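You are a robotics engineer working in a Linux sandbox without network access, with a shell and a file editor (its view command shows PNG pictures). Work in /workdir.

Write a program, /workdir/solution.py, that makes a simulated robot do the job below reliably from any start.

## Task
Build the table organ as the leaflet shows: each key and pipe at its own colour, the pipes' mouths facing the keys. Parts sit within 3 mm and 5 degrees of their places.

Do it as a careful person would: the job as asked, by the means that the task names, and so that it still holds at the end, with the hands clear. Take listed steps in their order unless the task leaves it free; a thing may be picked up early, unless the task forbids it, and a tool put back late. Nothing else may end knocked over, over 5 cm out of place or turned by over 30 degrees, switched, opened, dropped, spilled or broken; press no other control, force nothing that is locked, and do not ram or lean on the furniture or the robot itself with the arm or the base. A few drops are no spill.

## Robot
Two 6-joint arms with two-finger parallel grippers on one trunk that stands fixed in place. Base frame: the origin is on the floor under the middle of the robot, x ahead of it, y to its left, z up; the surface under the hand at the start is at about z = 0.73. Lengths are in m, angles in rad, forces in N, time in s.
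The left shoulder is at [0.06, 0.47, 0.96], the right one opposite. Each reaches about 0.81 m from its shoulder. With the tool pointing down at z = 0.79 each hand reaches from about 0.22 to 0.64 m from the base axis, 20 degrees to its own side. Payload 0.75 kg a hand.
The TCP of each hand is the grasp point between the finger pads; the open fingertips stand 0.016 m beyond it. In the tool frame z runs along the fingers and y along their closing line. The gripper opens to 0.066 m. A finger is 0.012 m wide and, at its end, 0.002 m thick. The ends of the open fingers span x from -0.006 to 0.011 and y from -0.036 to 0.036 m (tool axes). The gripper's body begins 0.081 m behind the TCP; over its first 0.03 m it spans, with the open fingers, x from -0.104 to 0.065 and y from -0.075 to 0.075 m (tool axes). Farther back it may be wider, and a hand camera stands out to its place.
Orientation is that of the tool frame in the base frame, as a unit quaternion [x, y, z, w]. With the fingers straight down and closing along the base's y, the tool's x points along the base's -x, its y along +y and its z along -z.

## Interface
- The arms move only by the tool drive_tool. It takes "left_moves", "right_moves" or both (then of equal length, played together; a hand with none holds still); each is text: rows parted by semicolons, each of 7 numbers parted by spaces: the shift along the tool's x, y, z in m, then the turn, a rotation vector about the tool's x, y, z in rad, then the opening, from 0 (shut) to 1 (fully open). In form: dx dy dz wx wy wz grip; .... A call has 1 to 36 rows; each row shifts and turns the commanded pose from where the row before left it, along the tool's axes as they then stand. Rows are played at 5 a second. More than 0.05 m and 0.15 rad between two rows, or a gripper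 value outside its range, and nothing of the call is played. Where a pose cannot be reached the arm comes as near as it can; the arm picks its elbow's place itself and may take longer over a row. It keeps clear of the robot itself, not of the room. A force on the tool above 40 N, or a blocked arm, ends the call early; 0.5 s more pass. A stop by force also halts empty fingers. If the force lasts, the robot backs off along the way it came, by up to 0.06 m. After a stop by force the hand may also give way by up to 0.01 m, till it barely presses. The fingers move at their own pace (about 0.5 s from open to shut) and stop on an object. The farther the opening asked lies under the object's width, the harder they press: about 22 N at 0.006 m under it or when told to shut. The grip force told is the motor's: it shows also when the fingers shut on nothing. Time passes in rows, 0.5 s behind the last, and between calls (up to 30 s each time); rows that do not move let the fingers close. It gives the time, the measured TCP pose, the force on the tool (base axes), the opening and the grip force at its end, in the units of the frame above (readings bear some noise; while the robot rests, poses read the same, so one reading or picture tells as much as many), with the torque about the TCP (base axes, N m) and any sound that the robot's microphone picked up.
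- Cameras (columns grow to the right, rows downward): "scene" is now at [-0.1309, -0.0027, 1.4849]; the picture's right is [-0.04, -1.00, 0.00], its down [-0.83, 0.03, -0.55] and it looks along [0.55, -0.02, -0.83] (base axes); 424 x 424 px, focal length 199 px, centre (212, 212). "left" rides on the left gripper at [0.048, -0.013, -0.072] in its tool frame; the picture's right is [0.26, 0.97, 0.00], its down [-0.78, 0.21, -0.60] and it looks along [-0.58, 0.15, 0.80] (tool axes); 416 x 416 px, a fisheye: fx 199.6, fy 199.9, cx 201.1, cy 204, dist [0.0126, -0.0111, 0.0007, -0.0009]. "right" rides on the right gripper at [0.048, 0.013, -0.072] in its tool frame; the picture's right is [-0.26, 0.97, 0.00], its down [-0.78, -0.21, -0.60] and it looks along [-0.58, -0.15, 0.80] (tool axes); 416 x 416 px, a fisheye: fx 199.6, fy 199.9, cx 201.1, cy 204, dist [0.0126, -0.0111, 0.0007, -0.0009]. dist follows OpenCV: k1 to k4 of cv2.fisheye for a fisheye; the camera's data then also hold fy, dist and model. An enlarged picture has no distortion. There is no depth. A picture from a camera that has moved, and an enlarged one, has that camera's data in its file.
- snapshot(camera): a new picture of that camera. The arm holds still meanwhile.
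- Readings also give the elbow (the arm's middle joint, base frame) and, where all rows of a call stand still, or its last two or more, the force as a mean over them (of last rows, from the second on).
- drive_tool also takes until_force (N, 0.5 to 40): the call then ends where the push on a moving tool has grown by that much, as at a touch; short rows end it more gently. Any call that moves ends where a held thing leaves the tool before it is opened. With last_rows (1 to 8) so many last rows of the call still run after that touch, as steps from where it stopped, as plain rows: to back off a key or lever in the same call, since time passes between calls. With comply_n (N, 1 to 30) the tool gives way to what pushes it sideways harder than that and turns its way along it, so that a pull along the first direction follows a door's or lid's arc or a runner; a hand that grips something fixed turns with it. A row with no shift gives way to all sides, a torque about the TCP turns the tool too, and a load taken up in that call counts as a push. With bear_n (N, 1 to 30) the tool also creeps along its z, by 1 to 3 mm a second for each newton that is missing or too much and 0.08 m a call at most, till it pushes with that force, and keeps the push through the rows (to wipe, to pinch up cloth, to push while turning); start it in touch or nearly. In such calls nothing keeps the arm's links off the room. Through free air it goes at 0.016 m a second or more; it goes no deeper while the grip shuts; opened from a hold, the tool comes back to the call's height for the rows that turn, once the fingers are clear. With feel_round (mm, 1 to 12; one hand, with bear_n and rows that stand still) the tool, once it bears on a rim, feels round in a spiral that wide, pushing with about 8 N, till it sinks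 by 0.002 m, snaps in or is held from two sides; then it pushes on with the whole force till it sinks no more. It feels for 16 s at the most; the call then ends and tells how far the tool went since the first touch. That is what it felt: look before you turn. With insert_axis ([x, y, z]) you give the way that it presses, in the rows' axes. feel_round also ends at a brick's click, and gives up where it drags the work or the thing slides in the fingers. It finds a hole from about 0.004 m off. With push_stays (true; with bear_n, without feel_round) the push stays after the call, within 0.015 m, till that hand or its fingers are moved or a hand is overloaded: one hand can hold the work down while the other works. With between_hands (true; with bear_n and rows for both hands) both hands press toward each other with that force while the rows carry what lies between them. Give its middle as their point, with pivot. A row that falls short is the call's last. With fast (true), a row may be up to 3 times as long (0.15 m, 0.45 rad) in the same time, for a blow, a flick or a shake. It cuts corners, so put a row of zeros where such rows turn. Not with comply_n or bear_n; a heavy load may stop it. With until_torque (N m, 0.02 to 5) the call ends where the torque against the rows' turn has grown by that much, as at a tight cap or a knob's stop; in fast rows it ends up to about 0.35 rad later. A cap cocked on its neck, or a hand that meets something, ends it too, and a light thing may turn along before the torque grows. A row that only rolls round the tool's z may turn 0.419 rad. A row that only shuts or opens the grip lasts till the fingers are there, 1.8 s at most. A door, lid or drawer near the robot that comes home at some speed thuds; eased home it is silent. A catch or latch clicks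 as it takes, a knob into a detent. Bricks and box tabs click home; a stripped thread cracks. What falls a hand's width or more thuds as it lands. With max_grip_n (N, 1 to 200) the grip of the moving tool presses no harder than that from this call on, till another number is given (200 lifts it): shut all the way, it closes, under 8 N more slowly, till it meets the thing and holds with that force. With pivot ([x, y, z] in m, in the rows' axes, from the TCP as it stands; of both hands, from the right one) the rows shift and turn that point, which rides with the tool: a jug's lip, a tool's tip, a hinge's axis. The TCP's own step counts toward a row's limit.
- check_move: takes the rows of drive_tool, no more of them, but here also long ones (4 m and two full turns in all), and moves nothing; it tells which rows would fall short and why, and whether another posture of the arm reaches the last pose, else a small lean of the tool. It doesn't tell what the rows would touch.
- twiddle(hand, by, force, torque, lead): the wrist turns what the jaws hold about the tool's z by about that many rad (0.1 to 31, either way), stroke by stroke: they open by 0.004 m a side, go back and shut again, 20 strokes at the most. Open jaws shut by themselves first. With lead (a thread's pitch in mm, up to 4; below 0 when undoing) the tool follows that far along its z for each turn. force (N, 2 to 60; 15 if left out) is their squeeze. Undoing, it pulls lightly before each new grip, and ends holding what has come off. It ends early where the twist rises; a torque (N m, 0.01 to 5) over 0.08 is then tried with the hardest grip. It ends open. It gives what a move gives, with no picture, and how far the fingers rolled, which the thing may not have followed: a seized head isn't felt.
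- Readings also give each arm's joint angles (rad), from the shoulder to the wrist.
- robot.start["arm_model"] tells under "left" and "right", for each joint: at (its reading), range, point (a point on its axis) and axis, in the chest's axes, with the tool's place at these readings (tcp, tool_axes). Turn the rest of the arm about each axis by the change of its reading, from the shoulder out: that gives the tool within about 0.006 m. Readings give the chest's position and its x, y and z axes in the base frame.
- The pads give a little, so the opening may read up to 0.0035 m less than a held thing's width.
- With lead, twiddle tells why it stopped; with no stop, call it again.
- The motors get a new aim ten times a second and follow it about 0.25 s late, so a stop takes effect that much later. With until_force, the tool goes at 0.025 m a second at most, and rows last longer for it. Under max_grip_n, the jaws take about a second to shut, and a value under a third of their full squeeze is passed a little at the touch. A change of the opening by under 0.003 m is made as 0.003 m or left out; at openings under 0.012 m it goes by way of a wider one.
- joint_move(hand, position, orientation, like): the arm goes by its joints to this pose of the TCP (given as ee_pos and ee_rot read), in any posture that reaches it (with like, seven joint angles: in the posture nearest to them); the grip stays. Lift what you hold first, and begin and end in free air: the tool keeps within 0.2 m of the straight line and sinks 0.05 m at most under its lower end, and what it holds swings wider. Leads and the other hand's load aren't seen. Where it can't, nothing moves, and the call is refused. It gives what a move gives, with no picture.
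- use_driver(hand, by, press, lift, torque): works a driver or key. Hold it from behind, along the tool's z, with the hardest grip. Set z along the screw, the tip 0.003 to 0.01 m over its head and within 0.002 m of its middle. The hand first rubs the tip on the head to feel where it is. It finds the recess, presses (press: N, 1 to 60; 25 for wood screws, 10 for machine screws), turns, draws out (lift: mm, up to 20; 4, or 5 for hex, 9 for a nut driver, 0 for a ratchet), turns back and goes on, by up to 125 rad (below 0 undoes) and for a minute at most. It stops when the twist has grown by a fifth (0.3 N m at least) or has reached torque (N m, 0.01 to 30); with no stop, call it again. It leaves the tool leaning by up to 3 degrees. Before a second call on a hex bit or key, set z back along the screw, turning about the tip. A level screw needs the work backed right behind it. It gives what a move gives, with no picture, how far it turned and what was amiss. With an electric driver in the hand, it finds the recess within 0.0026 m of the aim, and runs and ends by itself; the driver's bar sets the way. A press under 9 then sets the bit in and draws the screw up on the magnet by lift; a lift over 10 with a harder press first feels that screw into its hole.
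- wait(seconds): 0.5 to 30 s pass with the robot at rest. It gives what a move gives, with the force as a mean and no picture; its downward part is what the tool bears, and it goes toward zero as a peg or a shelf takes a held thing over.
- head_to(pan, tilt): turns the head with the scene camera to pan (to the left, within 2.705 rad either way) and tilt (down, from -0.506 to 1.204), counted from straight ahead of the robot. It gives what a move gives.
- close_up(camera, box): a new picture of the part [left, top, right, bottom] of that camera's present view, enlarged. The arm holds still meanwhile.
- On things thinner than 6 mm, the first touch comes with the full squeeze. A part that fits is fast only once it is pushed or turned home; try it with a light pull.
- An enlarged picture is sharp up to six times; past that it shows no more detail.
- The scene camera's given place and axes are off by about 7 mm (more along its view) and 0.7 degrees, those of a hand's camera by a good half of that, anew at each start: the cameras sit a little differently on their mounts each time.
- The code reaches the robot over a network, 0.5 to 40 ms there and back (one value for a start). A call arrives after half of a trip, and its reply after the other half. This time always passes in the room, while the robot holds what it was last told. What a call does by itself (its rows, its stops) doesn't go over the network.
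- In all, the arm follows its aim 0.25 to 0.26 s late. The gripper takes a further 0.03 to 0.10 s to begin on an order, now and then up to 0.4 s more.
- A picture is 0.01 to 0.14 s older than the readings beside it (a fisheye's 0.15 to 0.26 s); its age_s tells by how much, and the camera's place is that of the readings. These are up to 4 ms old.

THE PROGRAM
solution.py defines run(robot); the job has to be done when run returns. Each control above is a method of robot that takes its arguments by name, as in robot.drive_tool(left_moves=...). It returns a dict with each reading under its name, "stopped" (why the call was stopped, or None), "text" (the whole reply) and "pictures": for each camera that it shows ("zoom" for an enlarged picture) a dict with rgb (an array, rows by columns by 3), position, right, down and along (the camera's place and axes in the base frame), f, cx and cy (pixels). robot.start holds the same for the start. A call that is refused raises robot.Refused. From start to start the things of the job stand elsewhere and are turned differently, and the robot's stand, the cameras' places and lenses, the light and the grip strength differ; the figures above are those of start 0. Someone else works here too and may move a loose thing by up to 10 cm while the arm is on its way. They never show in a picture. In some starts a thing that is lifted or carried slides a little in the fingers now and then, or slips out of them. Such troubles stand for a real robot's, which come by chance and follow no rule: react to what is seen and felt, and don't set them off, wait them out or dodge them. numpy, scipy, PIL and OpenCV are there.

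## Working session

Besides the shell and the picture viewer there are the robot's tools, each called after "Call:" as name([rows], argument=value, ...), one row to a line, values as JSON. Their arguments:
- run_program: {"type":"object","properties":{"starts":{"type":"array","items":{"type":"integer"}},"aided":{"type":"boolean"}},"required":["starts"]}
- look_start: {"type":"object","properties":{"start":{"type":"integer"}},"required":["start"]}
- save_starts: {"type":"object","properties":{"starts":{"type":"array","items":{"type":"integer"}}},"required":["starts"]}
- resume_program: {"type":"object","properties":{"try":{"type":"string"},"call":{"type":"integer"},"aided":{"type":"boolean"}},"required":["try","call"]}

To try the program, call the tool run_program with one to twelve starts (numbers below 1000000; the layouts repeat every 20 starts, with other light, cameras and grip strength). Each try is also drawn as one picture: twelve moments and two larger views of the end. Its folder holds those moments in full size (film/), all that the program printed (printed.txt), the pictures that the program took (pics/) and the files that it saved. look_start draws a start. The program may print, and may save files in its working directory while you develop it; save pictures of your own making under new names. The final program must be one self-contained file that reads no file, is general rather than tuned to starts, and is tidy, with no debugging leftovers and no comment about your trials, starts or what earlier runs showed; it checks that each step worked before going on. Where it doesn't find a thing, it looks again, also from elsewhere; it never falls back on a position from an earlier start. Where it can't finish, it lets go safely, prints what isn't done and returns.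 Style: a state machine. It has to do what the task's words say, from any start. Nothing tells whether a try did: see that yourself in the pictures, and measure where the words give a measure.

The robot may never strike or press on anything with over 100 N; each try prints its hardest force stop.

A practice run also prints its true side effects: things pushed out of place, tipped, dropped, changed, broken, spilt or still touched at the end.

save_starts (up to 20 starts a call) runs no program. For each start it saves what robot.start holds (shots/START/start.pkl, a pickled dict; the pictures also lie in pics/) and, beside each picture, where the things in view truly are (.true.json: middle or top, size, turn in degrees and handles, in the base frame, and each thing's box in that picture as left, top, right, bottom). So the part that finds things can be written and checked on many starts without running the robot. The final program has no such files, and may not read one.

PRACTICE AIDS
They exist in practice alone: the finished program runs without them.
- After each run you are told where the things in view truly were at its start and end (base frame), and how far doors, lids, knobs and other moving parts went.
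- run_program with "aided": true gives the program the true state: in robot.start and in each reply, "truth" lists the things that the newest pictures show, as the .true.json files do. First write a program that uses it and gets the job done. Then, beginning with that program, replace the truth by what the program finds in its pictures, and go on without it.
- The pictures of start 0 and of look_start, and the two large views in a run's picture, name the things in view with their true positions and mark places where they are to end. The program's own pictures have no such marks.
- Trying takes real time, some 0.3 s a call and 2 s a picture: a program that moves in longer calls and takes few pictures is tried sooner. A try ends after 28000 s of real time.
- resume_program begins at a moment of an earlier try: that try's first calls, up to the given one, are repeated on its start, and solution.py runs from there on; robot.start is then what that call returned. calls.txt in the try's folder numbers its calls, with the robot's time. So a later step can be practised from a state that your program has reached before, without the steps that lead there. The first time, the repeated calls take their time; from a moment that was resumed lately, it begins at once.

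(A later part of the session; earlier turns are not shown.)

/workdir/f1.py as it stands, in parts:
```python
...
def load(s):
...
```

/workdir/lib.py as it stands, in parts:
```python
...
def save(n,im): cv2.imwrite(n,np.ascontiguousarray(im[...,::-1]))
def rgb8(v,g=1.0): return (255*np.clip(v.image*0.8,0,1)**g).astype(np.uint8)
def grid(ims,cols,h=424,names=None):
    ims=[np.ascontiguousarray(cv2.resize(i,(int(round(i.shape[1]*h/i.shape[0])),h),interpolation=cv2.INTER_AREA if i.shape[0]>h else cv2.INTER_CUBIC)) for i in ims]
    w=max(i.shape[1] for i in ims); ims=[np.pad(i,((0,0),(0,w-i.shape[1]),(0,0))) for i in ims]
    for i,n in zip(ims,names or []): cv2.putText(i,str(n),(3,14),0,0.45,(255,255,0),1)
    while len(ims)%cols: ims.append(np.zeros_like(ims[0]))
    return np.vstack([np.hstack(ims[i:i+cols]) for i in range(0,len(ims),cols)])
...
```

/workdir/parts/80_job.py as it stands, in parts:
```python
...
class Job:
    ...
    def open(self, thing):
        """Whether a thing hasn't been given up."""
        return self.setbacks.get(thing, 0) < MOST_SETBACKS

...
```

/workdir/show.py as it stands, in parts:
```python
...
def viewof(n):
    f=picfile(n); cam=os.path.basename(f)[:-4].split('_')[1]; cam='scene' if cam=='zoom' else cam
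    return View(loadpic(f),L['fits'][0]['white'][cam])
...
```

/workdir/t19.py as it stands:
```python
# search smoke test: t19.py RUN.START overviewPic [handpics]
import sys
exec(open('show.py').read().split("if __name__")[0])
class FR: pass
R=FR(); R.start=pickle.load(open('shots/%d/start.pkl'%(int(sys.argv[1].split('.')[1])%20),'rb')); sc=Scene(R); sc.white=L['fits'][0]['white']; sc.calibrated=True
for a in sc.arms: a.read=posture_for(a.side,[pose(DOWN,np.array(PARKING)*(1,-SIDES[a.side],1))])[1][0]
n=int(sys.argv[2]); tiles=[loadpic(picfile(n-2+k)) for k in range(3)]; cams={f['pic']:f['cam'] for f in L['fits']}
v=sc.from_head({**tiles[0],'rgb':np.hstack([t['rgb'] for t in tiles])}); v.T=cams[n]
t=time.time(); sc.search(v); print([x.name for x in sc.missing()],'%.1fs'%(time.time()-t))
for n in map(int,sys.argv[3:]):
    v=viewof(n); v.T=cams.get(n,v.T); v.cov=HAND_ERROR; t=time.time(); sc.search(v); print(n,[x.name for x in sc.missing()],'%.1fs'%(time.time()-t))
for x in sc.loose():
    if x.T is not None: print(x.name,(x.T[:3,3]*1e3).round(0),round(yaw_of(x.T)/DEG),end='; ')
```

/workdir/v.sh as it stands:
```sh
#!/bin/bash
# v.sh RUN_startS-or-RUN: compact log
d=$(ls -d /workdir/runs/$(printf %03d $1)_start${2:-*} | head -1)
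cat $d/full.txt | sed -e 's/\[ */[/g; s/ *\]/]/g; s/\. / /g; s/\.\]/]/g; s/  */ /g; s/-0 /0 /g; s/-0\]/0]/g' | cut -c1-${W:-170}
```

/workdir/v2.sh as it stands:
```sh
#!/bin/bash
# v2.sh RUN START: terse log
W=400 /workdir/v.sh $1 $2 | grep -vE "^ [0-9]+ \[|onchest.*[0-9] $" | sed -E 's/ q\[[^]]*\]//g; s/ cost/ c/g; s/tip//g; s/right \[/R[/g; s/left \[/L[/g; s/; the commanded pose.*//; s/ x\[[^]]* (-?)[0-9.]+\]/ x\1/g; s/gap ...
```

```bash
cd /workdir && cat mock.py; cat lib.py; cat f8.py; ls runs | tail -20
```

```text
# kinematic stand-in for the robot: python mock.py [-v] [slip=p] [move=p] layout[:seed]...
exec(open('f2.py').read().split("if __name__")[0])
import io,contextlib,traceback
FRICTION=FRICTION*0; FRICTION_PER_LOAD=FRICTION*0; SAG_PER_LOAD=FRICTION*0; READING_STEP=0
OPT=dict(slip=0.,move=0.,lean=.1,jam=.05)
class Mock:
    class Refused(Exception): pass
    def __init__(s,n,seed):
        s.rng=np.random.default_rng(seed*100+n); w=world(n); s.W=w.scene; s.start=w.robot.start; s.calls=0; s.hits={}; s.events=[]
        s.q={a:np.array(s.start[a+'_joint angles'])[JOINTS] for a in SIDES}; s.w={a:.066 for a in SIDES}; s.held={a:None for a in SIDES}
        s.T={t.name:t for t in [s.W.chest,s.W.stand]+s.W.parts}; s.moved=False; s.order=[]
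        for p in s.W.parts:
            while p.T is None: s.scatter(p,np.array([.4,-.35]),.1,True)
    def ev(s,t): s.events.append(t); print('   ## %d %s'%(s.calls,t))
    def reply(s,stopped=None):
        s.calls+=1; r={'stopped':stopped,'text':''}
        for a in SIDES: r[a+'_joint angles']=np.insert(s.q[a],2,0); r[a+'_gripper_width']=s.w[a]
        return r
    def others(s,*but): return sum((t.boxes() for t in s.T.values() if t not in but),DECK)
    def scatter(s,p,xy,sd,rest=False):
        for k in range(3000):
            r=p.rests[0] if rest or p.kind!='pipe' and s.rng.random()<.35 else p.falls[s.rng.integers(len(p.falls))]
            yaw=yaw_of(p.T)+s.rng.normal(0,.3+k/300) if p.T is not None and p.kind=='bridge' else s.rng.uniform(-4,4)
            T=flat(*xy+s.rng.normal(0,sd*(1+k/100),2),TABLE,yaw)@r.T@shift(*-p.surface.mean(0)*(r.axis is Z)); P=apply(T,p.surface)
            if P[:,0].min()>.25 and P[:,0].max()<.72 and np.abs(P[:,1]).max()<.55 and s.others(p).clearance(P)>.002 and p.shape.boxes.moved(T).clearance(apply(s.W.chest.T,s.W.chest.surface))>0: p.T=T; return
    def setq(s,a,q):
        s.q[a]=q; T=tool_at(a,q); h=s.held[a]; o='left' if a=='right' else 'right'
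        if h and h[0].name=='chest':
            c=h[0]; hd=apply(h[1],FINGERTIP); st=(apply(T,FINGERTIP)-apply(c.T,hd))*[1,1,0]; s.W.put(c,trailed(c.T,hd,st))
        elif h: h[0].T=T@inv(h[1])
        mine=[h[0]] if h else []; pts=np.vstack([HAND_POINTS,finger_points(s.w[a])])
        for t in s.T.values():
            if t in mine or t.T is None: continue
            d=min(t.boxes().clearance(apply(T,pts),.01),t.boxes().clearance(np.linspace(*chain(a,q)[:2],11),.06)-LIMB_RADIUS)
            if t.name=='chest' and s.w[a]<.0185 and not h and abs(s.w[a]-.0176)<.001: d+=.012
            if h and h[0].name!='chest' and t.name not in('chest','pipe stand','pipe rack'): d=min(d,t.boxes().clearance(apply(h[0].T,h[0].surface),.01))
            if d<-.002: s.hit(a,t.name,d)
        d=arm_room(a,q,pts,arm_boxes(o,s.q[o],s.w[o])+FIXTURES+DECK,.01)
        if d<-.002: s.hit(a,'robot',d)
    def hit(s,a,n,d):
        k=(a,n,s.calls//10)
        if k not in s.hits: s.ev('HIT %s %s %.0f'%(a,n,d*1e3))
        s.hits[k]=d
    def slip(s,a):
        h=s.held[a]
        if h and h[0].name!='chest' and not all(s.held.values()) and h[0].T[2,3]>.77 and s.rng.random()<OPT['slip'] and sum('slip' in e for e in s.events)<3:
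            s.held[a]=None; s.w[a]=0.; s.scatter(h[0],apply(h[0].T,h[0].surface).mean(0)[:2],.025); s.ev('slip '+h[0].name); return 'left the tool'
    def joint_move(s,hand,position,orientation,like):
        a,b=s.q[hand],np.array(like)[JOINTS]
        if not s.moved and s.rng.random()<OPT['move'] and np.abs(a-b).max()>.3:
            c=[t for t in s.T.values() if getattr(t,'seat',None) is None and getattr(t,'kind','')!='pipe' and t is not s.W.stand and not any(h and h[0] is t for h in s.held.values()) and not s.W.riders(t)]
            for k in range(200 if c else 0):
                t=c[s.rng.integers(len(c))]; T=shift(*s.rng.uniform(-.07,.07,2))@t.T@flat(0,0,0,s.rng.normal(0,.2)); P=apply(T,t.surface)
                if P[:,0].min()>.25 and P[:,0].max()<.74 and (s.others(t)+sum((arm_boxes(x,s.q[x],.066) for x in SIDES),arm_boxes(hand,b,.066))).clearance(P)>.012: t.T=T; s.moved=True; s.ev('moved '+t.name); break
        for t in np.linspace(0,1,int(np.abs(b-a).max()/.08)+2)[1:]: s.setq(hand,a+t*(b-a))
        return s.reply(s.slip(hand))
    def drive_tool(s,**k):
        (a,txt),=k.items(); a=a[:-6]; T=tool_at(a,s.q[a]); rows=[np.array(r.split(),float) for r in txt.split(';')]
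        if len(rows)>36 or any(np.linalg.norm(r[:3])>.05 or np.linalg.norm(r[3:6])>.15 for r in rows): raise s.Refused('rows')
        for r in rows:
            T=T@from_twist(r[:6]); qs=postures(a,T)
            if np.abs(r[:6]).max()>1e-5: s.setq(a,min(qs,key=lambda q:np.abs(q-s.q[a]).sum()))
            s.fingers(a,r[6]*FULL_OPENING)
        return s.reply(s.slip(a) if len(rows)>2 else None)
    def fingers(s,a,w):
        T=tool_at(a,s.q[a]); h=s.held[a]
        if h and w>s.w[a]:
            s.held[a]=None; s.w[a]=w; p=h[0]
            if p.name=='chest' or any(x and x[0] is p for x in s.held.values()): return
            D=inv(s.W.chest.T)@p.T; H=p.home_near(D); m=apply(D,p.feet)-apply(H,p.feet)
            if np.abs(m[:,:2]).max()<.0025 and m[:,2].max()<.009 and apart(D,H)[1]<.2:
                p.seat=H@pose(Rx(2.2*DEG)) if p.kind=='pipe' and s.rng.random()<OPT['lean'] else H; p.T=s.W.chest.T@p.seat; s.order.append(s.W.parts.index(p)); return
            for r in p.rests*(p.kind!='pipe')+p.falls:
                F=p.T@inv(r.T)
                if tilt_of(F)<30*DEG and apply(p.T,p.surface)[:,2].min()<TABLE+.006: p.T=levelled(F,TABLE)@r.T; return
            s.scatter(p,p.T[:2,3],.02); s.ev('let fall '+p.name)
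        elif not h:
            if w<s.w[a]-1e-4 and w<.005:
                pad=apply(T,FINGERTIP-Z*.003)
                for t in s.W.parts+[s.W.chest]:
                    i=t.boxes().distances(pad).argmin()
                    if t.boxes().distances(pad)[i]<.004:
                        g=inv(t.T)@T
                        if t.name=='chest': s.w[a]=.0104
                        else:
                            g=t.squared(g); t.seat=None; ax=np.abs(g[:3,1]).argmax(); s.w[a]=(.0145 if t.kind=='key' and ax==2 else 2*t.shape.boxes.half[0][ax])-.001; t.T=T@inv(g)
                        s.held[a]=(t,g); return
            s.w[a]=w
    def wait(s,seconds): return s.reply()
    def head_to(s,**k): return s.reply()
def _hand(sc,arm):
    arm.settle(); sc.robot.calls+=1; v=copy(sc.lens[arm.side]); v.T=arm.T@arm.mount; v.cov=HAND_ERROR; return v
def _aim(sc):
    sc.lens={k:View(p,sc.white[k]) for k,p in sc.robot.start['pictures'].items()}; v=sc.head=copy(sc.lens['scene'])
    v.T=v.read=pose(np.array([[0,-1,0],[-np.sin(.9),0,-np.cos(.9)],[np.cos(.9),0,-np.sin(.9)]]).T,v.T[:3,3]); v.focal=v.focal*3.3; v.centre=np.array([636.,300.]); v.image=np.zeros((600,1272,1),'u1'); v.cov=spread(1.5,.15)
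def _measure(sc,view,thing,cov,T=None,least=.5,in_hand=False):
    R=sc.robot; T=thing.T if T is None else T; true=R.T[thing.name].T; seen=inv(view.T)@T; cov=cov if in_hand else cov+carried(view.cov,seen)
    if getattr(thing,'kind','')=='bridge': true=min((true,true@pose(Rz(np.pi))),key=lambda A:apart(A,T)[1])
    share=.95; cover=sc.cover(view,thing); shape=sc.shape_of(thing); best=min([np.eye(4)]+thing.twins,key=lambda w:apart(true@w,T)[1])
    if not np.allclose(best,np.eye(4)): true=true@best; share=.75
    line=Outline(view,shape,inv(view.T)@true,cover); n=(line.inner!=line.outer).sum(); xi=to_twist(inv(T)@true); S=np.linalg.inv(cov+spread(1,.4))
    if n<21 or xi@S@xi>30: return None
    J=edge_jacobian(view,line,inv(view.T)@true)*np.sqrt(line.weight)[:,None]
    return Fit(true@from_twist(R.rng.normal(0,[.00015]*3+[.0005]*3)),J.T@J,true,np.linalg.inv(cov+1e-14*np.eye(6)),int(n*share),n)
def _find(sc,view,thing,fallen=False):
    T=sc.robot.T[thing.name].T
    if tilt_of(T)>.5 and not fallen: return None
    if tilt_of(T)>.5 and thing.twins and sc.robot.rng.random()<.4:
        ok=[T@w for w in thing.twins if abs((T@w)[2,2]-T[2,2])<.1]; T=ok[sc.robot.rng.integers(len(ok))]
    f=_measure(sc,view,thing,ROUGHLY,T)
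    if f: f.share=.9
    return f
def _offsets(sc,sights,head=None):
    if head: sc.calibrated=True; sc.chest.T=sc.robot.W.chest.T.copy()
def _count(sc,*a): sc.robot.calls+=1; return sc.head
Scene.hand_view=_hand; Scene.aim_head=_aim; Scene.head_view=_count; Scene.overview=_count; Scene.measure=_measure; Scene.find=_find; Scene.fit_offsets=_offsets; Scene.fit_mount=lambda *a:None
def _clutter(sc,v): sc.clutter=Boxes.of(((.78,-.6,TABLE),(.9,.6,1.)))
Scene.mark_clutter=_clutter
def _wrap(cls,name,after):
    old=getattr(cls,name)
    def new(*a,**k):
        r=old(*a,**k); after(r,*a,**k); return r
    setattr(cls,name,new)
def _desc(h): g=h.grasp.T; return '%s tip%s z%s q%s gap%.0f cost%.2f'%(h.arm.side,(apply(g,FINGERTIP)*1e3).round(0),g[:3,2].round(1),h.qs[0].round(1),h.gap*1e3,h.cost)
_wrap(Planner,'first_hold',lambda h,s,p:print('[%d] %s:'%(s.scene.robot.calls,p.name),_desc(h)))
_wrap(Planner,'next_holds',lambda hs,s,a:(print('  next',' | '.join(_desc(h) for h in hs)),s.scene.robot.events.append('swap') if len(hs)==2 else 0))
_wrap(Planner,'pull',lambda r,s:r and s.scene.robot.ev('pull %s'%((r[1].T-r[0].T)[:2,3]*1e3).round(0)))
_wrap(Worker,'set_down',lambda r,w,a,k:w.robot.ev('aside'))
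_wrap(Job,'count',lambda r,j,t:isinstance(t,(Trouble,str)) or traceback.print_exc(file=sys.stdout))
def trial(n,seed,verbose):
    R=Mock(n,seed); t=time.time(); buf=io.StringIO()
    with contextlib.redirect_stdout(buf):
        try: J=Job(R); J.run()
        except Exception: traceback.print_exc(file=sys.stdout)
    txt=buf.getvalue(); open('tmp/mock_%d_%d.txt'%(n,seed),'w').write(txt)
    bad=[p.name for p in R.W.parts if p.seat is None or not in_place(p,p.seat)]; E=R.events
    from collections import Counter
    print('%d:%d'%(n,seed),'OK' if not bad else 'FAIL %s'%bad[:3],'calls',R.calls,'%.0fs'%(time.time()-t),'swaps',E.count('swap'),'aside',E.count('aside'),[e for e in E if e not in('swap','aside')][:8],
          dict(Counter(l[9:60] for l in txt.splitlines() if l.startswith('Setback') and not any(w in l for w in('left the tool',"pipe doesn't sit")))),'TRACEBACK'*('Traceback' in txt),flush=True)
    if verbose: print(txt)
    return R,J
if __name__=='__main__':
    for a in sys.argv[1:]:
        if '=' in a: OPT[a.split('=')[0]]=float(a.split('=')[1])
        elif a!='-v': trial(int(a.split(':')[0]),int((a+':0').split(':')[1]),'-v' in sys.argv)
import numpy as np, cv2, pickle, json, glob, time, sys
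from scipy.spatial.transform import Rotation
for _f in sorted(glob.glob('/workdir/parts/*.py')):
    exec(compile(open(_f).read(),_f,'exec'))
np.set_printoptions(suppress=True,linewidth=200)
J6=[0,1,3,4,5,6]
def loadpic(p):
    d=json.load(open(p[:-4]+'.json')); d['rgb']=cv2.imread(p)[...,::-1].copy(); return d
def save(n,im): cv2.imwrite(n,np.ascontiguousarray(im[...,::-1]))
def rgb8(v,g=1.0): return (255*np.clip(v.image*0.8,0,1)**g).astype(np.uint8)
def grid(ims,cols,h=424,names=None):
    ims=[np.ascontiguousarray(cv2.resize(i,(int(round(i.shape[1]*h/i.shape[0])),h),interpolation=cv2.INTER_AREA if i.shape[0]>h else cv2.INTER_CUBIC)) for i in ims]
    w=max(i.shape[1] for i in ims); ims=[np.pad(i,((0,0),(0,w-i.shape[1]),(0,0))) for i in ims]
    for i,n in zip(ims,names or []): cv2.putText(i,str(n),(3,14),0,0.45,(255,255,0),1)
    while len(ims)%cols: ims.append(np.zeros_like(ims[0]))
    return np.vstack([np.hstack(ims[i:i+cols]) for i in range(0,len(ims),cols)])
def rectify(v,M,xr,yr,res,z=0,g=1.0):
    Xg,Yg=np.meshgrid(np.arange(xr[0],xr[1],res),np.arange(yr[1],yr[0],-res))
    uv=v.project(apply(M,np.stack([Xg,Yg,np.full_like(Xg,z)],-1))).astype(np.float32)
    return cv2.remap(rgb8(v,g),uv[...,0],uv[...,1],cv2.INTER_CUBIC)
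def ruled(im,xr,yr,res,step=10):
    im=np.ascontiguousarray(im); o=im.copy()
    for x in range(int(np.ceil(xr[0]*1e3/step))*step,int(xr[1]*1e3),step):
        u=int(round((x/1e3-xr[0])/res)); cv2.line(o,(u,0),(u,im.shape[0]),(0,255,255))
        if x%(2*step)==0: cv2.putText(im,str(x),(u-10,12),0,0.38,(0,0,255)); cv2.putText(o,str(x),(u-10,12),0,0.38,(0,0,255))
    for y in range(int(np.ceil(yr[0]*1e3/step))*step,int(yr[1]*1e3),step):
        u=int(round((yr[1]-y/1e3)/res)); cv2.line(o,(0,u),(im.shape[1],u),(0,255,255))
        if y%(2*step)==0: cv2.putText(im,str(y),(2,u+3),0,0.38,(0,0,255)); cv2.putText(o,str(y),(2,u+3),0,0.38,(0,0,255))
    return (im*0.8+o*0.2).astype(np.uint8)
def rr(v,M,xr,yr,res,step=10,g=1.0):
    xr=np.array(xr)*MM; yr=np.array(yr)*MM; return ruled(rectify(v,M,xr,yr,res*MM,0,g),xr,yr,res*MM,step)
def readT(r,h): return pose(Rotation.from_quat(r[h+'_ee_rot']).as_matrix(),r[h+'_ee_pos'])
def overlay(v,items,s=2,im=None):
    if im is None: im=cv2.resize(rgb8(v,0.8),None,fx=s,fy=s,interpolation=cv2.INTER_CUBIC)
    for it in items:
        shape,T=it[:2]; cover=it[2] if len(it)>2 else Boxes()
        line=Outline(v,shape,T,cover)
        if len(line.points)<2: continue
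        off,q,sh=edge_offsets(v,line,1.2)
        for u,o,qq,h in zip(line.uv,off,q,sh):
            col=(0,255,0) if (qq>0.2 and abs(o)<1) else (0,128,255) if h else (255,0,255)
            cv2.circle(im,tuple(np.round(((u+0.5)*s-0.5)*4).astype(int)),4,col,-1,cv2.LINE_AA,2)
    return im
def truthposes(t): return {x['name']:flat(*x['centre'],x['yaw']*DEG) for x in t}
def ba(make,params,views,free=None,iters=5,reach=1.5,prior=3.0,verbose=True):
    """views: list of [view,T,cover,(T0,cov)]; make(**params)->Shape"""
    params=dict(params); free=free or list(params)
    for it in range(iters):
        S=make(**params); dS=[]
        for k in free:
            for e in (1e-4,-1e-4):
                S2=make(**{**params,k:params[k]+e})
                if len(S2.points)==len(S.points): break
            dS.append((S2.points-S.points)/e)
        H=np.eye(len(free))/prior**2; g=np.zeros(len(free)); res=[]
        for V in views:
            v,T,cover=V[:3]; T0,cov=V[3] if len(V)>3 else (T,spread(20,10))
            V[1]=T=refine(v,S,T,T0,cov,cover,reaches=(2.5,reach) if it==0 else (reach,)).T
            line=Outline(v,S,T,cover)
            if len(line.points)<8: continue
            off,q,_=edge_offsets(v,line,reach); J=edge_jacobian(v,line,T)
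            w=np.clip(2*q-0.2,0,1)*np.where(line.grazing,0.2,1); off=np.where(w>0,off,0); w=w/(1+(off/0.7)**2)**2/0.36
            P=np.stack([(J[:,:3]*d[line.index]).sum(1) for d in dS],1)
            st=np.linalg.inv(cov); A=np.linalg.inv(J.T@(J*w[:,None])+st); B=J.T@(P*w[:,None])
            H+=P.T@(P*w[:,None])-B.T@A@B; g+=P.T@(w*off)-B.T@A@(J.T@(w*off)-st@to_twist(inv(T0)@T)); res+=list(off[w>0.5])
        d=np.linalg.solve(H,g)
        for k,x in zip(free,d): params[k]+=x
    sd=np.sqrt(np.diag(np.linalg.inv(H)))
    if verbose: print(' '.join('%s=%.2f(%.2f)'%(k,params[k],s) for k,s in zip(free,sd)),'rms %.3f n %d'%(np.std(res),len(res)))
    return params
exec(open('f2.py').read().split("if __name__")[0])
w=world(int(sys.argv[1])); sc=w.scene; p=sc.parts[int(sys.argv[2])]; pl=w.planner
for q in sc.parts[:int(sys.argv[2])]: q.T=sc.chest.T@q.homes[0]; q.seat=q.homes[0]
print(sc.chest.T[:2,3],yaw_of(sc.chest.T)/DEG,p.T[:2,3],yaw_of(p.T)/DEG)
A=[h for h in pl.picks(p) if not h.grasp.leans]; B=pl.places(p,sc.arms,p.square)
d=lambda h:'%s%d/%d%s:%.1f'%(h.arm.side[0],apply(h.grasp.T,FINGERTIP)[1]*1e3,round(np.arctan2(h.grasp.T[1,2],-h.grasp.T[2,2])/DEG),'+-'[int(h.grasp.T[0,1]<0)],h.cost)
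print('picks',' '.join(map(d,A))); print('places',' '.join(map(d,B)))
011_start5
012_start5
013_start5
014_start5
015_start5
016_start5
017_start5
018_start0
019_start1
019_start9
021_start29
021_start30
021_start38
022_start44
022_start46
022_start47
022_start51
022_start54
022_start59
023_start44
```

```bash
cd /workdir && ./v2.sh 22 46 | head -12; python t19.py 22.46 $(grep -m3 "^survey" runs/022_start46/full.txt | sed -n 2p | sed -E 's/survey \[([0-9]+)\].*/\1/'); echo; sed -n 60,100p runs/022_start46/calls.txt | grep -E "snapshot|close_up" | awk '{printf "%s ", $1}'; python -c "
import json
for t in json.load(open('/workdir/shots/6/pics/000_scene.true.json')):
    if 'pipe' in t['name'] or 'stand' in t['name']: print(t['name'],[round(x*1e3) for x in t['centre']],t['yaw'])
"
```

```text
 nofit 16 pink pipe 0.47 42
 nofit 16 pink pipe 0.44 40
 nofit 16 green pipe 0.36 29
 nofit 16 green pipe 0.41 32
 nofit 16 red pipe 0.31 42
 nofit 16 red pipe 0.32 44
 nofit 16 green pipe 0.36 29
 nofit 16 green pipe 0.41 32
 nofit 16 red pipe 0.31 42
 nofit 16 red pipe 0.32 44
survey [16] missing ['purple pipe', 'teal pipe', 'orange pipe'] chest [482.98 31.06] -92.8
calibrated [68] [array([7., 5., -13., -28., 28., -2]), array([18., -1., 4., -53., 3., 74])] [array([0.2, -2.3, -3.3, -0.1, 0.1, 2.
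['purple pipe', 'teal pipe', 'orange pipe'] 4.4s
chest [476.  20. 796.] -92; red key [ 494. -257.  730.] -74; orange key [ 428. -409.  730.] -89; yellow key [ 530. -482.  730.] -127; green key [ 336. -236.  730.] 112; teal key [ 407. -498.  730.] -52; blue key [ 466. -342.  730.] -113; purple key [ 331. -309.  730.] -107; pink key [ 576. -268.  730.] 171; key rail [263. -17. 730.] -95; pipe rack [344.  -0. 730.] 89; pink pipe [318. 334. 736.] -112; blue pipe [292. 282. 736.] -105; green pipe [408. 354. 736.] -96; yellow pipe [356. 250. 736.] -111; red pipe [382. 302. 736.] -108; pipe stand [363. 344. 730.] 64; 
61 68 69 70 71 77 81 84 94 96 97 98 Traceback (most recent call last):
  File "<string>", line 4, in <module>
    if 'pipe' in t['name'] or 'stand' in t['name']: print(t['name'],[round(x*1e3) for x in t['centre']],t['yaw'])
                 ~^^^^^^^^
TypeError: string indices must be integers, not 'str'
```

```bash
cd /workdir && python show.py 22.46 69,77,81,84 2; python -c "
import json
d=json.load(open('/workdir/shots/6/pics/000_scene.true.json')); print(d.keys())
for t in d['things'] if 'things' in d else []:
    if 'pipe' in t['name'] or 'stand' in t['name']: print(t['name'],[round(x*1e3) for x in t['centre']],t['yaw'])
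"; python - <<'P'
import sys; sys.argv=['x','22.46']
exec(open('/workdir/show.py').read().split("if __name__")[0])
save('tmp/show.png',grid([rgb8(viewof(n),0.8) for n in (69,77,81,84)],2,700,[69,77,81,84]))
P
```

```text
dict_keys(['time_s', 'things'])
pipe rack board [346, 0, 750] -91.0
red lipped organ pipe [382, 302, 841] -108.0
orange lipped organ pipe [434, 407, 833] -130.0
yellow lipped organ pipe [357, 250, 825] -111.0
green lipped organ pipe [408, 354, 821] -96.0
teal lipped organ pipe [343, 386, 815] -122.0
```

View /workdir/tmp/show.png

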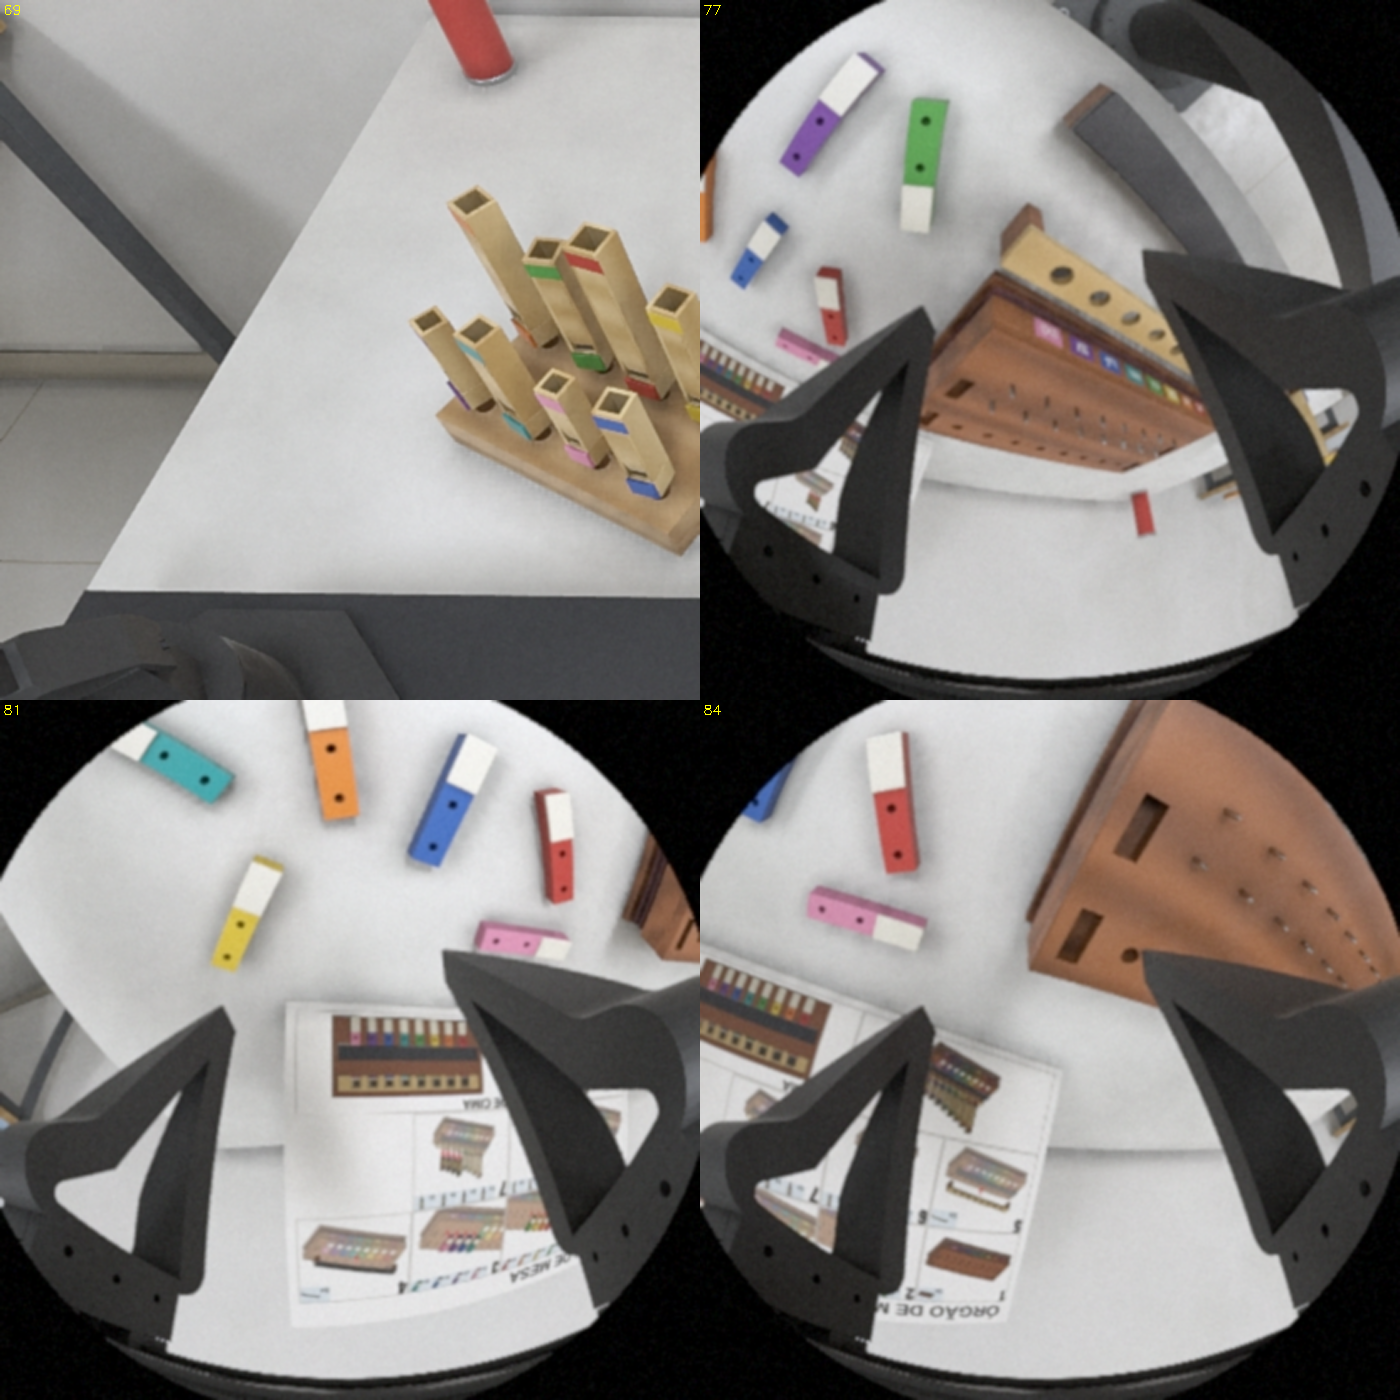

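```bash
cd /workdir && cat g1.py | head -30; python g1.py 2>&1 | tail -40
```

```text
import glob,re
for f in sorted(glob.glob('runs/0[12]*/full.txt')):
    L=open(f).read().splitlines(); name=None; seq=[]
    for i,l in enumerate(L):
        m=re.match(r'\[\d+ \d+s\] (.*?):',l)
        if m: name=m.group(1)
        if l.startswith('  next'): nx=l
        m=re.match(r'   (\d+) \[(.*?)\] \[(.*?)\] rot',l)
        if m and name in('key rail','pipe rack'):
            a=[float(x) for x in m.group(2).split()]; b=[float(x) for x in m.group(3).split()]
            if not re.match(r'   \d+ \[',L[i+1]) and 'nofit' not in L[i+1] and seq: print(f[5:16],name[:8],m.group(1),seq[-1],'->',a,b,nx.split()[2],re.search(r'q\[.*?\]',nx).group(0))
            seq.append((a[:2],b[:2]))
016_start5/ key rail 176 ([0.6, -0.4], [0.6, 0.8]) -> [-6.9, 4.5, 9.0] [-6.9, 4.9, 10.0] right q[0.6 0.8 1.3 0.8 0.8 1.6]
016_start5/ key rail 194 ([-0.0, -0.4], [-0.0, 0.3]) -> [-12.7, 1.3, 11.5] [-12.6, 4.8, 8.7] right q[0.6 0.8 1.3 0.7 0.8 1.8]
016_start5/ key rail 228 ([0.7, -0.0], [0.7, 0.4]) -> [-8.0, 2.0, 10.6] [-8.0, 3.6, 9.2] right q[0.6 0.8 1.3 0.7 0.8 1.7]
016_start5/ key rail 256 ([0.3, -0.2], [0.3, -0.6]) -> [-0.3, 0.0, 0.6] [-0.3, -0.2, -0.5] right q[0.6 0.8 1.3 0.7 0.8 1.7]
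016_start5/ pipe rac 309 ([-0.4, 0.2], [-0.4, 0.0]) -> [-0.3, 0.6, 0.0] [-0.3, 0.8, -0.2] right q[0.4 0.9 1.1 0.8 1.  1.6]
017_start5/ pipe rac 91 ([0.7, 0.1], [0.7, 0.6]) -> [0.4, -0.1, -0.2] [0.4, -0.1, -0.3] right q[0.4 0.9 1.1 0.8 1.  1.6]
018_start0/ key rail 606 ([0.5, -0.2], [0.5, -0.3]) -> [0.9, 1.4, 0.9] [0.7, -2.1, 11.0] right q[0.7 0.9 1.  0.2 1.1 2.2]
018_start0/ key rail 657 ([0.7, 4.9], [0.7, 4.4]) -> [-1.2, 0.8, 12.3] [-1.2, 1.3, 11.7] right q[0.7 0.8 1.1 0.1 1.  2.3]
018_start0/ key rail 710 ([0.4, -3.6], [0.4, -2.8]) -> [-1.0, 4.1, 12.8] [-1.0, 4.6, 12.0] right q[0.7 0.9 0.9 0.1 1.2 2.3]
018_start0/ pipe rac 783 ([-0.2, -0.6], [-0.2, -0.4]) -> [0.3, 0.3, 0.5] [0.3, 0.3, 0.3] right q[0.8 0.8 1.2 0.5 0.8 2.1]
019_start1/ key rail 496 ([0.0, -0.6], [0.0, 0.3]) -> [-0.5, 0.6, 8.8] [-0.5, 1.7, 8.8] right q[ 0.8  0.8  1.2  0.2  1.  -0.9]
019_start1/ key rail 520 ([0.3, 0.0], [0.3, 0.6]) -> [-0.5, 1.4, 8.6] [-0.4, 1.7, 9.6] right q[ 0.8  0.8  1.2  0.2  1.  -0.9]
019_start1/ key rail 544 ([0.5, -0.1], [0.5, 0.7]) -> [-0.4, 1.1, 8.8] [-0.4, 1.8, 9.4] right q[ 0.8  0.8  1.2  0.2  1.  -0.9]
019_start1/ key rail 639 ([0.0, -0.7], [0.0, 0.9]) -> [0.0, -0.0, -0.0] [0.0, 0.7, -0.6] right q[0.4 0.6 1.8 1.3 0.8 1. ]
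019_start1/ pipe rac 700 ([-0.1, 0.3], [-0.1, 0.5]) -> [-0.2, 0.1, -0.2] [-0.2, 0.5, -0.2] right q[0.6 0.9 1.  0.2 1.1 2.1]
019_start9/ key rail 506 ([0.3, 0.3], [0.3, 0.1]) -> [0.3, -0.1, -0.2] [0.3, 0.2, -0.6] right q[ 0.7  0.8  1.1 -0.1  1.  -2.6]
019_start9/ pipe rac 553 ([0.1, 0.5], [0.1, 0.7]) -> [0.1, 0.1, -0.5] [0.1, 0.5, -0.1] right q[ 0.8  0.9  1.  -0.4  0.8 -2.3]
021_start29 key rail 589 ([-0.0, -0.4], [-0.0, 0.2]) -> [-0.1, -0.2, 0.9] [-0.1, -1.4, 2.7] right q[ 0.8  0.7  1.4 -0.2  0.9 -2.2]
021_start29 pipe rac 643 ([-0.4, 0.4], [-0.4, -0.2]) -> [-0.5, -0.3, 0.4] [-0.5, -0.1, 0.2] right q[0.9 0.8 1.1 0.  1.3 0.9]
021_start30 key rail 801 ([-0.2, 0.7], [-0.2, 0.3]) -> [-0.8, 2.6, 9.8] [-0.9, 1.1, 8.1] right q[ 0.5  0.8  1.   0.2  1.1 -1.1]
021_start30 key rail 819 ([0.2, -0.1], [0.2, 0.3]) -> [0.4, -0.2, -0.2] [0.4, -0.2, -0.9] right q[ 0.5  0.9  1.   0.3  1.1 -1.1]
021_start30 pipe rac 862 ([-0.0, 0.6], [-0.0, 0.5]) -> [0.5, 0.7, -0.2] [0.5, -0.1, 0.1] right q[0.4 1.  0.8 0.5 1.2 1.8]
021_start38 key rail 668 ([0.2, -0.5], [0.2, -0.3]) -> [-0.2, 0.5, 2.0] [-0.1, 0.2, -0.2] left q[ 1.   1.   0.8 -0.2  1.2 -2. ]
021_start38 pipe rac 749 ([0.8, 0.1], [0.8, -0.2]) -> [0.0, -0.2, 0.3] [0.0, -0.6, -0.1] right q[ 1.1  0.6  1.7 -1.1  0.7 -1.3]
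022_start44 key rail 607 ([-0.1, 0.1], [-0.1, -0.6]) -> [-0.3, 0.2, 8.8] [-0.3, 0.4, 8.7] right q[0.7 0.9 0.9 0.2 1.1 2.2]
022_start44 key rail 634 ([-0.2, 0.4], [-0.2, -0.6]) -> [-0.3, 0.5, 9.0] [-0.3, 0.2, 8.6] right q[0.7 0.9 1.  0.2 1.1 2.1]
022_start44 key rail 656 ([0.4, -0.3], [0.4, -0.3]) -> [-0.3, 0.2, 8.7] [-0.3, 0.3, 8.7] right q[0.7 0.9 1.  0.3 1.1 2.1]
022_start44 key rail 719 ([0.3, 0.8], [0.3, -0.3]) -> [-0.6, 0.0, -0.2] [-0.6, -1.0, 1.7] left q[0.7 0.8 1.1 0.5 0.9 2. ]
022_start44 pipe rac 782 ([-0.1, 0.4], [-0.1, 0.4]) -> [-0.6, 0.8, 8.9] [-0.6, 0.9, 8.7] right q[0.5 1.  0.9 0.8 1.  1.7]
022_start44 pipe rac 811 ([-0.2, 0.1], [-0.2, -0.0]) -> [-0.3, 0.1, -0.1] [-0.3, 0.6, -0.4] right q[0.5 1.  0.9 0.8 1.  1.7]
022_start46 key rail 940 ([-0.2, 0.4], [-0.2, -0.1]) -> [-0.5, -0.8, 0.0] [-0.5, -0.8, 1.2] left q[0.8 0.9 0.9 0.2 1.2 2.2]
022_start46 pipe rac 1013 ([0.5, -0.1], [0.5, -0.1]) -> [-0.4, -0.2, -0.3] [-0.4, -0.5, 0.0] left q[0.6 1.1 0.7 0.5 1.1 2. ]
022_start47 key rail 605 ([-0.1, -0.0], [-0.1, 0.0]) -> [-0.6, 0.1, -0.0] [-0.6, 0.1, 0.6] right q[0.7 0.9 1.  0.2 1.1 2.2]
022_start47 pipe rac 662 ([0.1, 0.1], [0.1, -0.3]) -> [0.4, 0.3, 0.1] [0.4, -0.3, -0.1] right q[0.5 1.  1.  0.8 1.  1.7]
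022_start51 key rail 756 ([-0.2, -0.6], [-0.2, -0.2]) -> [0.1, -0.2, 0.2] [0.1, 0.6, -0.4] left q[ 0.6  1.   0.8  0.2  1.2 -1.1]
022_start51 pipe rac 850 ([0.4, 0.4], [0.4, 0.4]) -> [0.0, 0.3, -0.3] [0.0, 0.0, -0.4] left q[0.3 1.  0.8 0.8 1.2 1.6]
022_start54 key rail 930 ([0.7, 0.0], [0.7, -0.2]) -> [-0.4, 0.3, 0.1] [-0.4, 0.3, -0.3] left q[ 0.8  0.9  0.8 -0.   1.4 -2.6]
022_start54 pipe rac 989 ([0.3, 0.2], [0.3, 0.3]) -> [-0.4, 0.2, 0.1] [-0.4, 0.9, 0.3] right q[ 1.   0.9  1.  -0.6  1.2 -1.6]
022_start59 key rail 688 ([-0.1, 0.5], [-0.1, 0.3]) -> [0.5, -0.1, 0.0] [0.5, -0.0, -0.4] left q[ 0.7  0.9  1.   0.2  1.1 -0.9]
022_start59 pipe rac 743 ([0.2, -0.0], [0.2, -0.3]) -> [-0.1, 0.6, 0.1] [-0.1, 0.5, -0.2] right q[0.6 1.  0.8 0.8 1.  1.8]
```

```bash
cd /workdir && ./v.sh 22 44 | awk '/key rail:/{f=1} /red pipe:/{f=0} f' | grep -v onchest | cut -c1-150 | head -70; cat f2.py
```

```text
[565 542s] key rail: right tip[-36 0 24] z[0.3 0 -1] x[1 0 0.3] q[1 0.5 2 0.3 0.5 2.3] gap16 cost0.26
 closed [580] w31.0 off [-0.2 0.2 -0.2 0.2 -0.1 0.1]
 next [583] right tip[-36 0 24] z[0.3 0 -1] x[1 0 0.3] q[0.7 0.9 0.9 0.2 1.1 2.2] gap14 cost2.15
 590 [-0.8 0.1 32.2] [-0.8 -2 30.5] rot [-0.4 0.3 0.4] 1.00 0.90 0.99 0.71 
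 594 [0.2 0.7 18.9] [0.2 1.2 18.2] rot [-0.4 0.1 -0.1] 1.00 0.87 0.98 0.85 
 598 [-0.2 -0.9 14] [-0.2 -0.6 14.2] rot [0.1 0 -0.1] 0.84 0.87 0.99 0.90 
 603 [-0.1 0.1 14.9] [-0.1 -0.6 15] rot [0.2 0 0.1] 0.83 0.86 0.99 0.84 
 607 [-0.3 0.2 8.8] [-0.3 0.4 8.7] rot [0.2 0 0] 1.00 0.87 0.99 0.87 
Setback: the key rail doesn't go in.
 next [608] right tip[-36 0 25] z[0.3 0 -1] x[1 0 0.3] q[0.7 0.9 1 0.2 1.1 2.1] gap14 cost2.63
 612 [-0.6 0.8 33.8] [-0.6 0.8 35.4] rot [-0.4 -0.3 0] 1.00 0.88 0.99 0.74 
 616 [0.5 -1.3 17.7] [0.5 0.1 16.8] rot [0.1 0.2 -0.2] 0.99 0.87 0.99 0.78 
 620 [0.2 0.3 14.5] [0.2 0.8 14.3] rot [-0.1 0 -0.1] 1.00 0.88 0.97 0.87 
 625 [-0.2 -0.5 15] [-0.2 -1 13.8] rot [0.1 0.2 0.1] 1.00 0.86 0.99 0.87 
 630 [-0.2 0.4 14.6] [-0.2 -0.6 14.5] rot [0.1 0 0.2] 1.00 0.87 0.96 0.85 
 634 [-0.3 0.5 9] [-0.3 0.2 8.6] rot [0.1 0.1 0.1] 1.00 0.91 0.99 0.84 
Setback: the key rail doesn't go in.
 next [635] right tip[-36 0 25] z[0.3 0 -1] x[1 0 0.3] q[0.7 0.9 1 0.3 1.1 2.1] gap14 cost3.36
 639 [-0.1 0.3 33.5] [-0.1 -0.7 34] rot [-0.1 -0.1 0.2] 1.00 0.88 0.99 0.76 
 643 [0.5 -0.5 19.4] [0.5 0.3 19.7] rot [0 -0.1 -0.1] 1.00 0.90 0.99 0.87 
 648 [0.7 0.3 15.1] [0.7 0.5 14.3] rot [0 0.2 0] 1.00 0.86 0.99 0.87 
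 652 [0.4 -0.3 14] [0.4 -0.3 13.7] rot [0.1 0 0] 1.00 0.88 0.99 0.85 
 656 [-0.3 0.2 8.7] [-0.3 0.3 8.7] rot [0 0 0] 1.00 0.88 0.99 0.86 
Setback: the key rail doesn't go in.
 next [657] right tip[-36 0 25] z[0.3 0 -1] x[1 0 0.3] q[1.3 0.7 1.2 2.1 -1.1 -0.2] gap14 cost0.44 | left tip[36 0 26] z[-0.5 0 -0.9] x[-0.9 0 0.5] q[
 REFUSED 660 joint_move it found no way there; nothing moved
 closed [678] w31.0 off [-1.2 0.9 0.4 -0.2 -0.2 0.2]
 next [687] left tip[37 0 25] z[-0.5 0 -0.9] x[-0.9 0 0.5] q[0.7 0.8 1.1 0.5 0.9 2] gap14 cost2.57
 696 [0.9 -2.6 29.3] [0.9 -1.5 29.8] rot [-0.7 -0.1 -0.2] 0.85 0.85 0.98 0.87 
 701 [-1.5 0 14.5] [-1.5 -0.4 17.1] rot [0.2 -0.5 0.1] 0.98 0.87 0.95 0.76 
 705 [-0.2 -1.4 10.8] [-0.2 -1.3 11.7] rot [0.5 -0.2 0] 0.84 0.85 0.99 0.86 
 710 [0.4 0.1 18.8] [0.4 1.3 16] rot [-0.3 0.5 -0.2] 0.85 0.84 0.97 0.81 
 715 [0.3 0.8 17.1] [0.3 -0.3 16.9] rot [-0.3 0 0.2] 1.00 0.89 0.97 0.85 
 719 [-0.6 0 -0.2] [-0.6 -1 1.7] rot [0.4 -0.4 0.2] 0.84 0.84 0.98 0.93 
[734 692s] pipe rack: right tip[-36 0 31] z[0.7 0 -0.7] x[0.7 0 0.7] q[0.9 0.7 1.9 1.5 0.4 1.1] gap16 cost0.62
 closed [749] w31.0 off [0.7 1.1 0.4 -0.1 0 -0.2]
 next [752] right tip[-35 0 32] z[0.7 0 -0.7] x[0.7 0 0.7] q[0.5 1 0.9 0.8 1 1.7] gap14 cost0.87
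 759 [0.1 1.4 32.9] [0.1 1.7 34.3] rot [-0.1 -0.3 0] 0.99 0.86 0.91 0.99 
 764 [-0.6 -0.7 18.4] [-0.6 -0.1 18.2] rot [0.3 0 -0.1] 0.99 0.90 0.91 0.97 
 768 [-0.3 1.1 15.5] [-0.3 -0.4 16.4] rot [-0.1 -0.2 0.3] 0.99 0.90 0.87 0.98 
 773 [0 -0.8 14.7] [0 0.5 14.9] rot [0 0 -0.2] 0.99 0.92 0.91 0.99 
 778 [-0.1 0.4 15.1] [-0.1 0.4 15] rot [-0.3 0 0] 0.99 0.90 0.89 0.99 
 782 [-0.6 0.8 8.9] [-0.6 0.9 8.7] rot [-0.2 0 0] 0.99 0.92 0.87 0.99 
Setback: the pipe rack doesn't go in.
 next [783] right tip[-35 0 31] z[0.7 0 -0.7] x[0.7 0 0.7] q[0.5 1 0.9 0.8 1 1.7] gap14 cost1.57
 787 [-1.5 1.8 33.3] [-1.5 2 36.2] rot [-0.3 -0.5 0] 0.99 0.88 0.90 0.98 
 792 [0.5 0.5 17.7] [0.5 0.1 18.2] rot [0 -0.1 0.1] 0.99 0.89 0.88 0.98 
 797 [0.1 -0.2 15.8] [0.1 1.5 15.9] rot [-0.1 0 -0.3] 0.99 0.90 0.89 0.98 
 802 [0 0.6 15.8] [0 0.8 15.9] rot [-0.2 0 0] 0.99 0.90 0.89 0.98 
 807 [-0.2 0.1 16] [-0.2 0 16.2] rot [0 0 0] 0.99 0.89 0.87 0.98 
 811 [-0.3 0.1 -0.1] [-0.3 0.6 -0.4] rot [0.2 0 -0.1] 0.96 0.93 0.83 0.99 
exec(open('lib.py').read())
class FR:
    def __init__(s,n): s.start=pickle.load(open(f'shots/{n}/start.pkl','rb'))
def world(s):
    w=Worker(FR(s)); sc=w.scene; t={}
    for f in glob.glob(f'shots/{s}/pics/*.true.json'):
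        d=json.load(open(f)); d=d if isinstance(d,list) else d.get('things',d)
        for x in d: t[x['name']]=x
    W=truthposes(t.values()); P=sc.parts; sc.chest.T=levelled(W['organ wind chest'],.796); P[8].T=levelled(W['black key rail'],.73); P[9].T=levelled(W['pipe rack board'],.73)
    for i,c in enumerate(COLOURS): P[i].T=levelled(W[c+' organ key'],.73) if c+' organ key' in W else None
    a,b=W['orange lipped organ pipe'][:3,3],W['yellow lipped organ pipe'][:3,3]; d=b-a; sc.stand.T=flat(*((a+b)/2)[:2],0.73,np.arctan2(d[1],d[0]))@shift(y=-0.0355)
    for c,(x,y) in dict(orange=(-87,37),green=(-29,37),red=(29,37),yellow=(87,37),purple=(-87,-37),teal=(-29,-37),pink=(29,-37),blue=(87,-37)).items():
        n=c+' lipped organ pipe'; P[10+COLOURS.index(c)].T=flat(*apply(sc.stand.T,[x*MM,y*MM,.006]),yaw_of(W[n]) if n in W else yaw_of(sc.stand.T))
    sc.clutter=Boxes()
    for a in sc.arms: a.read=posture_for(a.side,[pose(DOWN,np.array(PARKING)*(1,-SIDES[a.side],1))])[1][0]
    return w
if __name__=='__main__':
  for s in map(int,sys.argv[1:]):
    w=world(s); sc=w.scene; row=[]; t0=time.time(); worst=0
    for p in sc.parts:
        if p.T is None: row.append('?'); continue
        A=w.planner.picks(p); B=w.planner.places(p,sc.arms,p.square); c=('p' if not A else '')+('X' if not B else '')
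        if not c:
            h=w.planner.first_hold(p); c='L' if h.grasp.leans else '.' if any(b.arm is h.arm and b.grasp is h.grasp.square for b in B) else 'h'; worst=max(worst,B[0].cost,A[0].cost)
        row.append(c); p.T=sc.chest.T@p.homes[0]; p.seat=p.homes[0]
    print('%2d'%s,sc.chest.T[:2,3].round(2),'%4d'%(yaw_of(sc.chest.T)/DEG),''.join(row[:8]),''.join(row[8:10]),''.join(row[10:]),'stand',sc.stand.T[:2,3].round(2),int(yaw_of(sc.stand.T)/DEG),'worst %.1f %.0fs'%(worst,time.time()-t0),flush=True)
```

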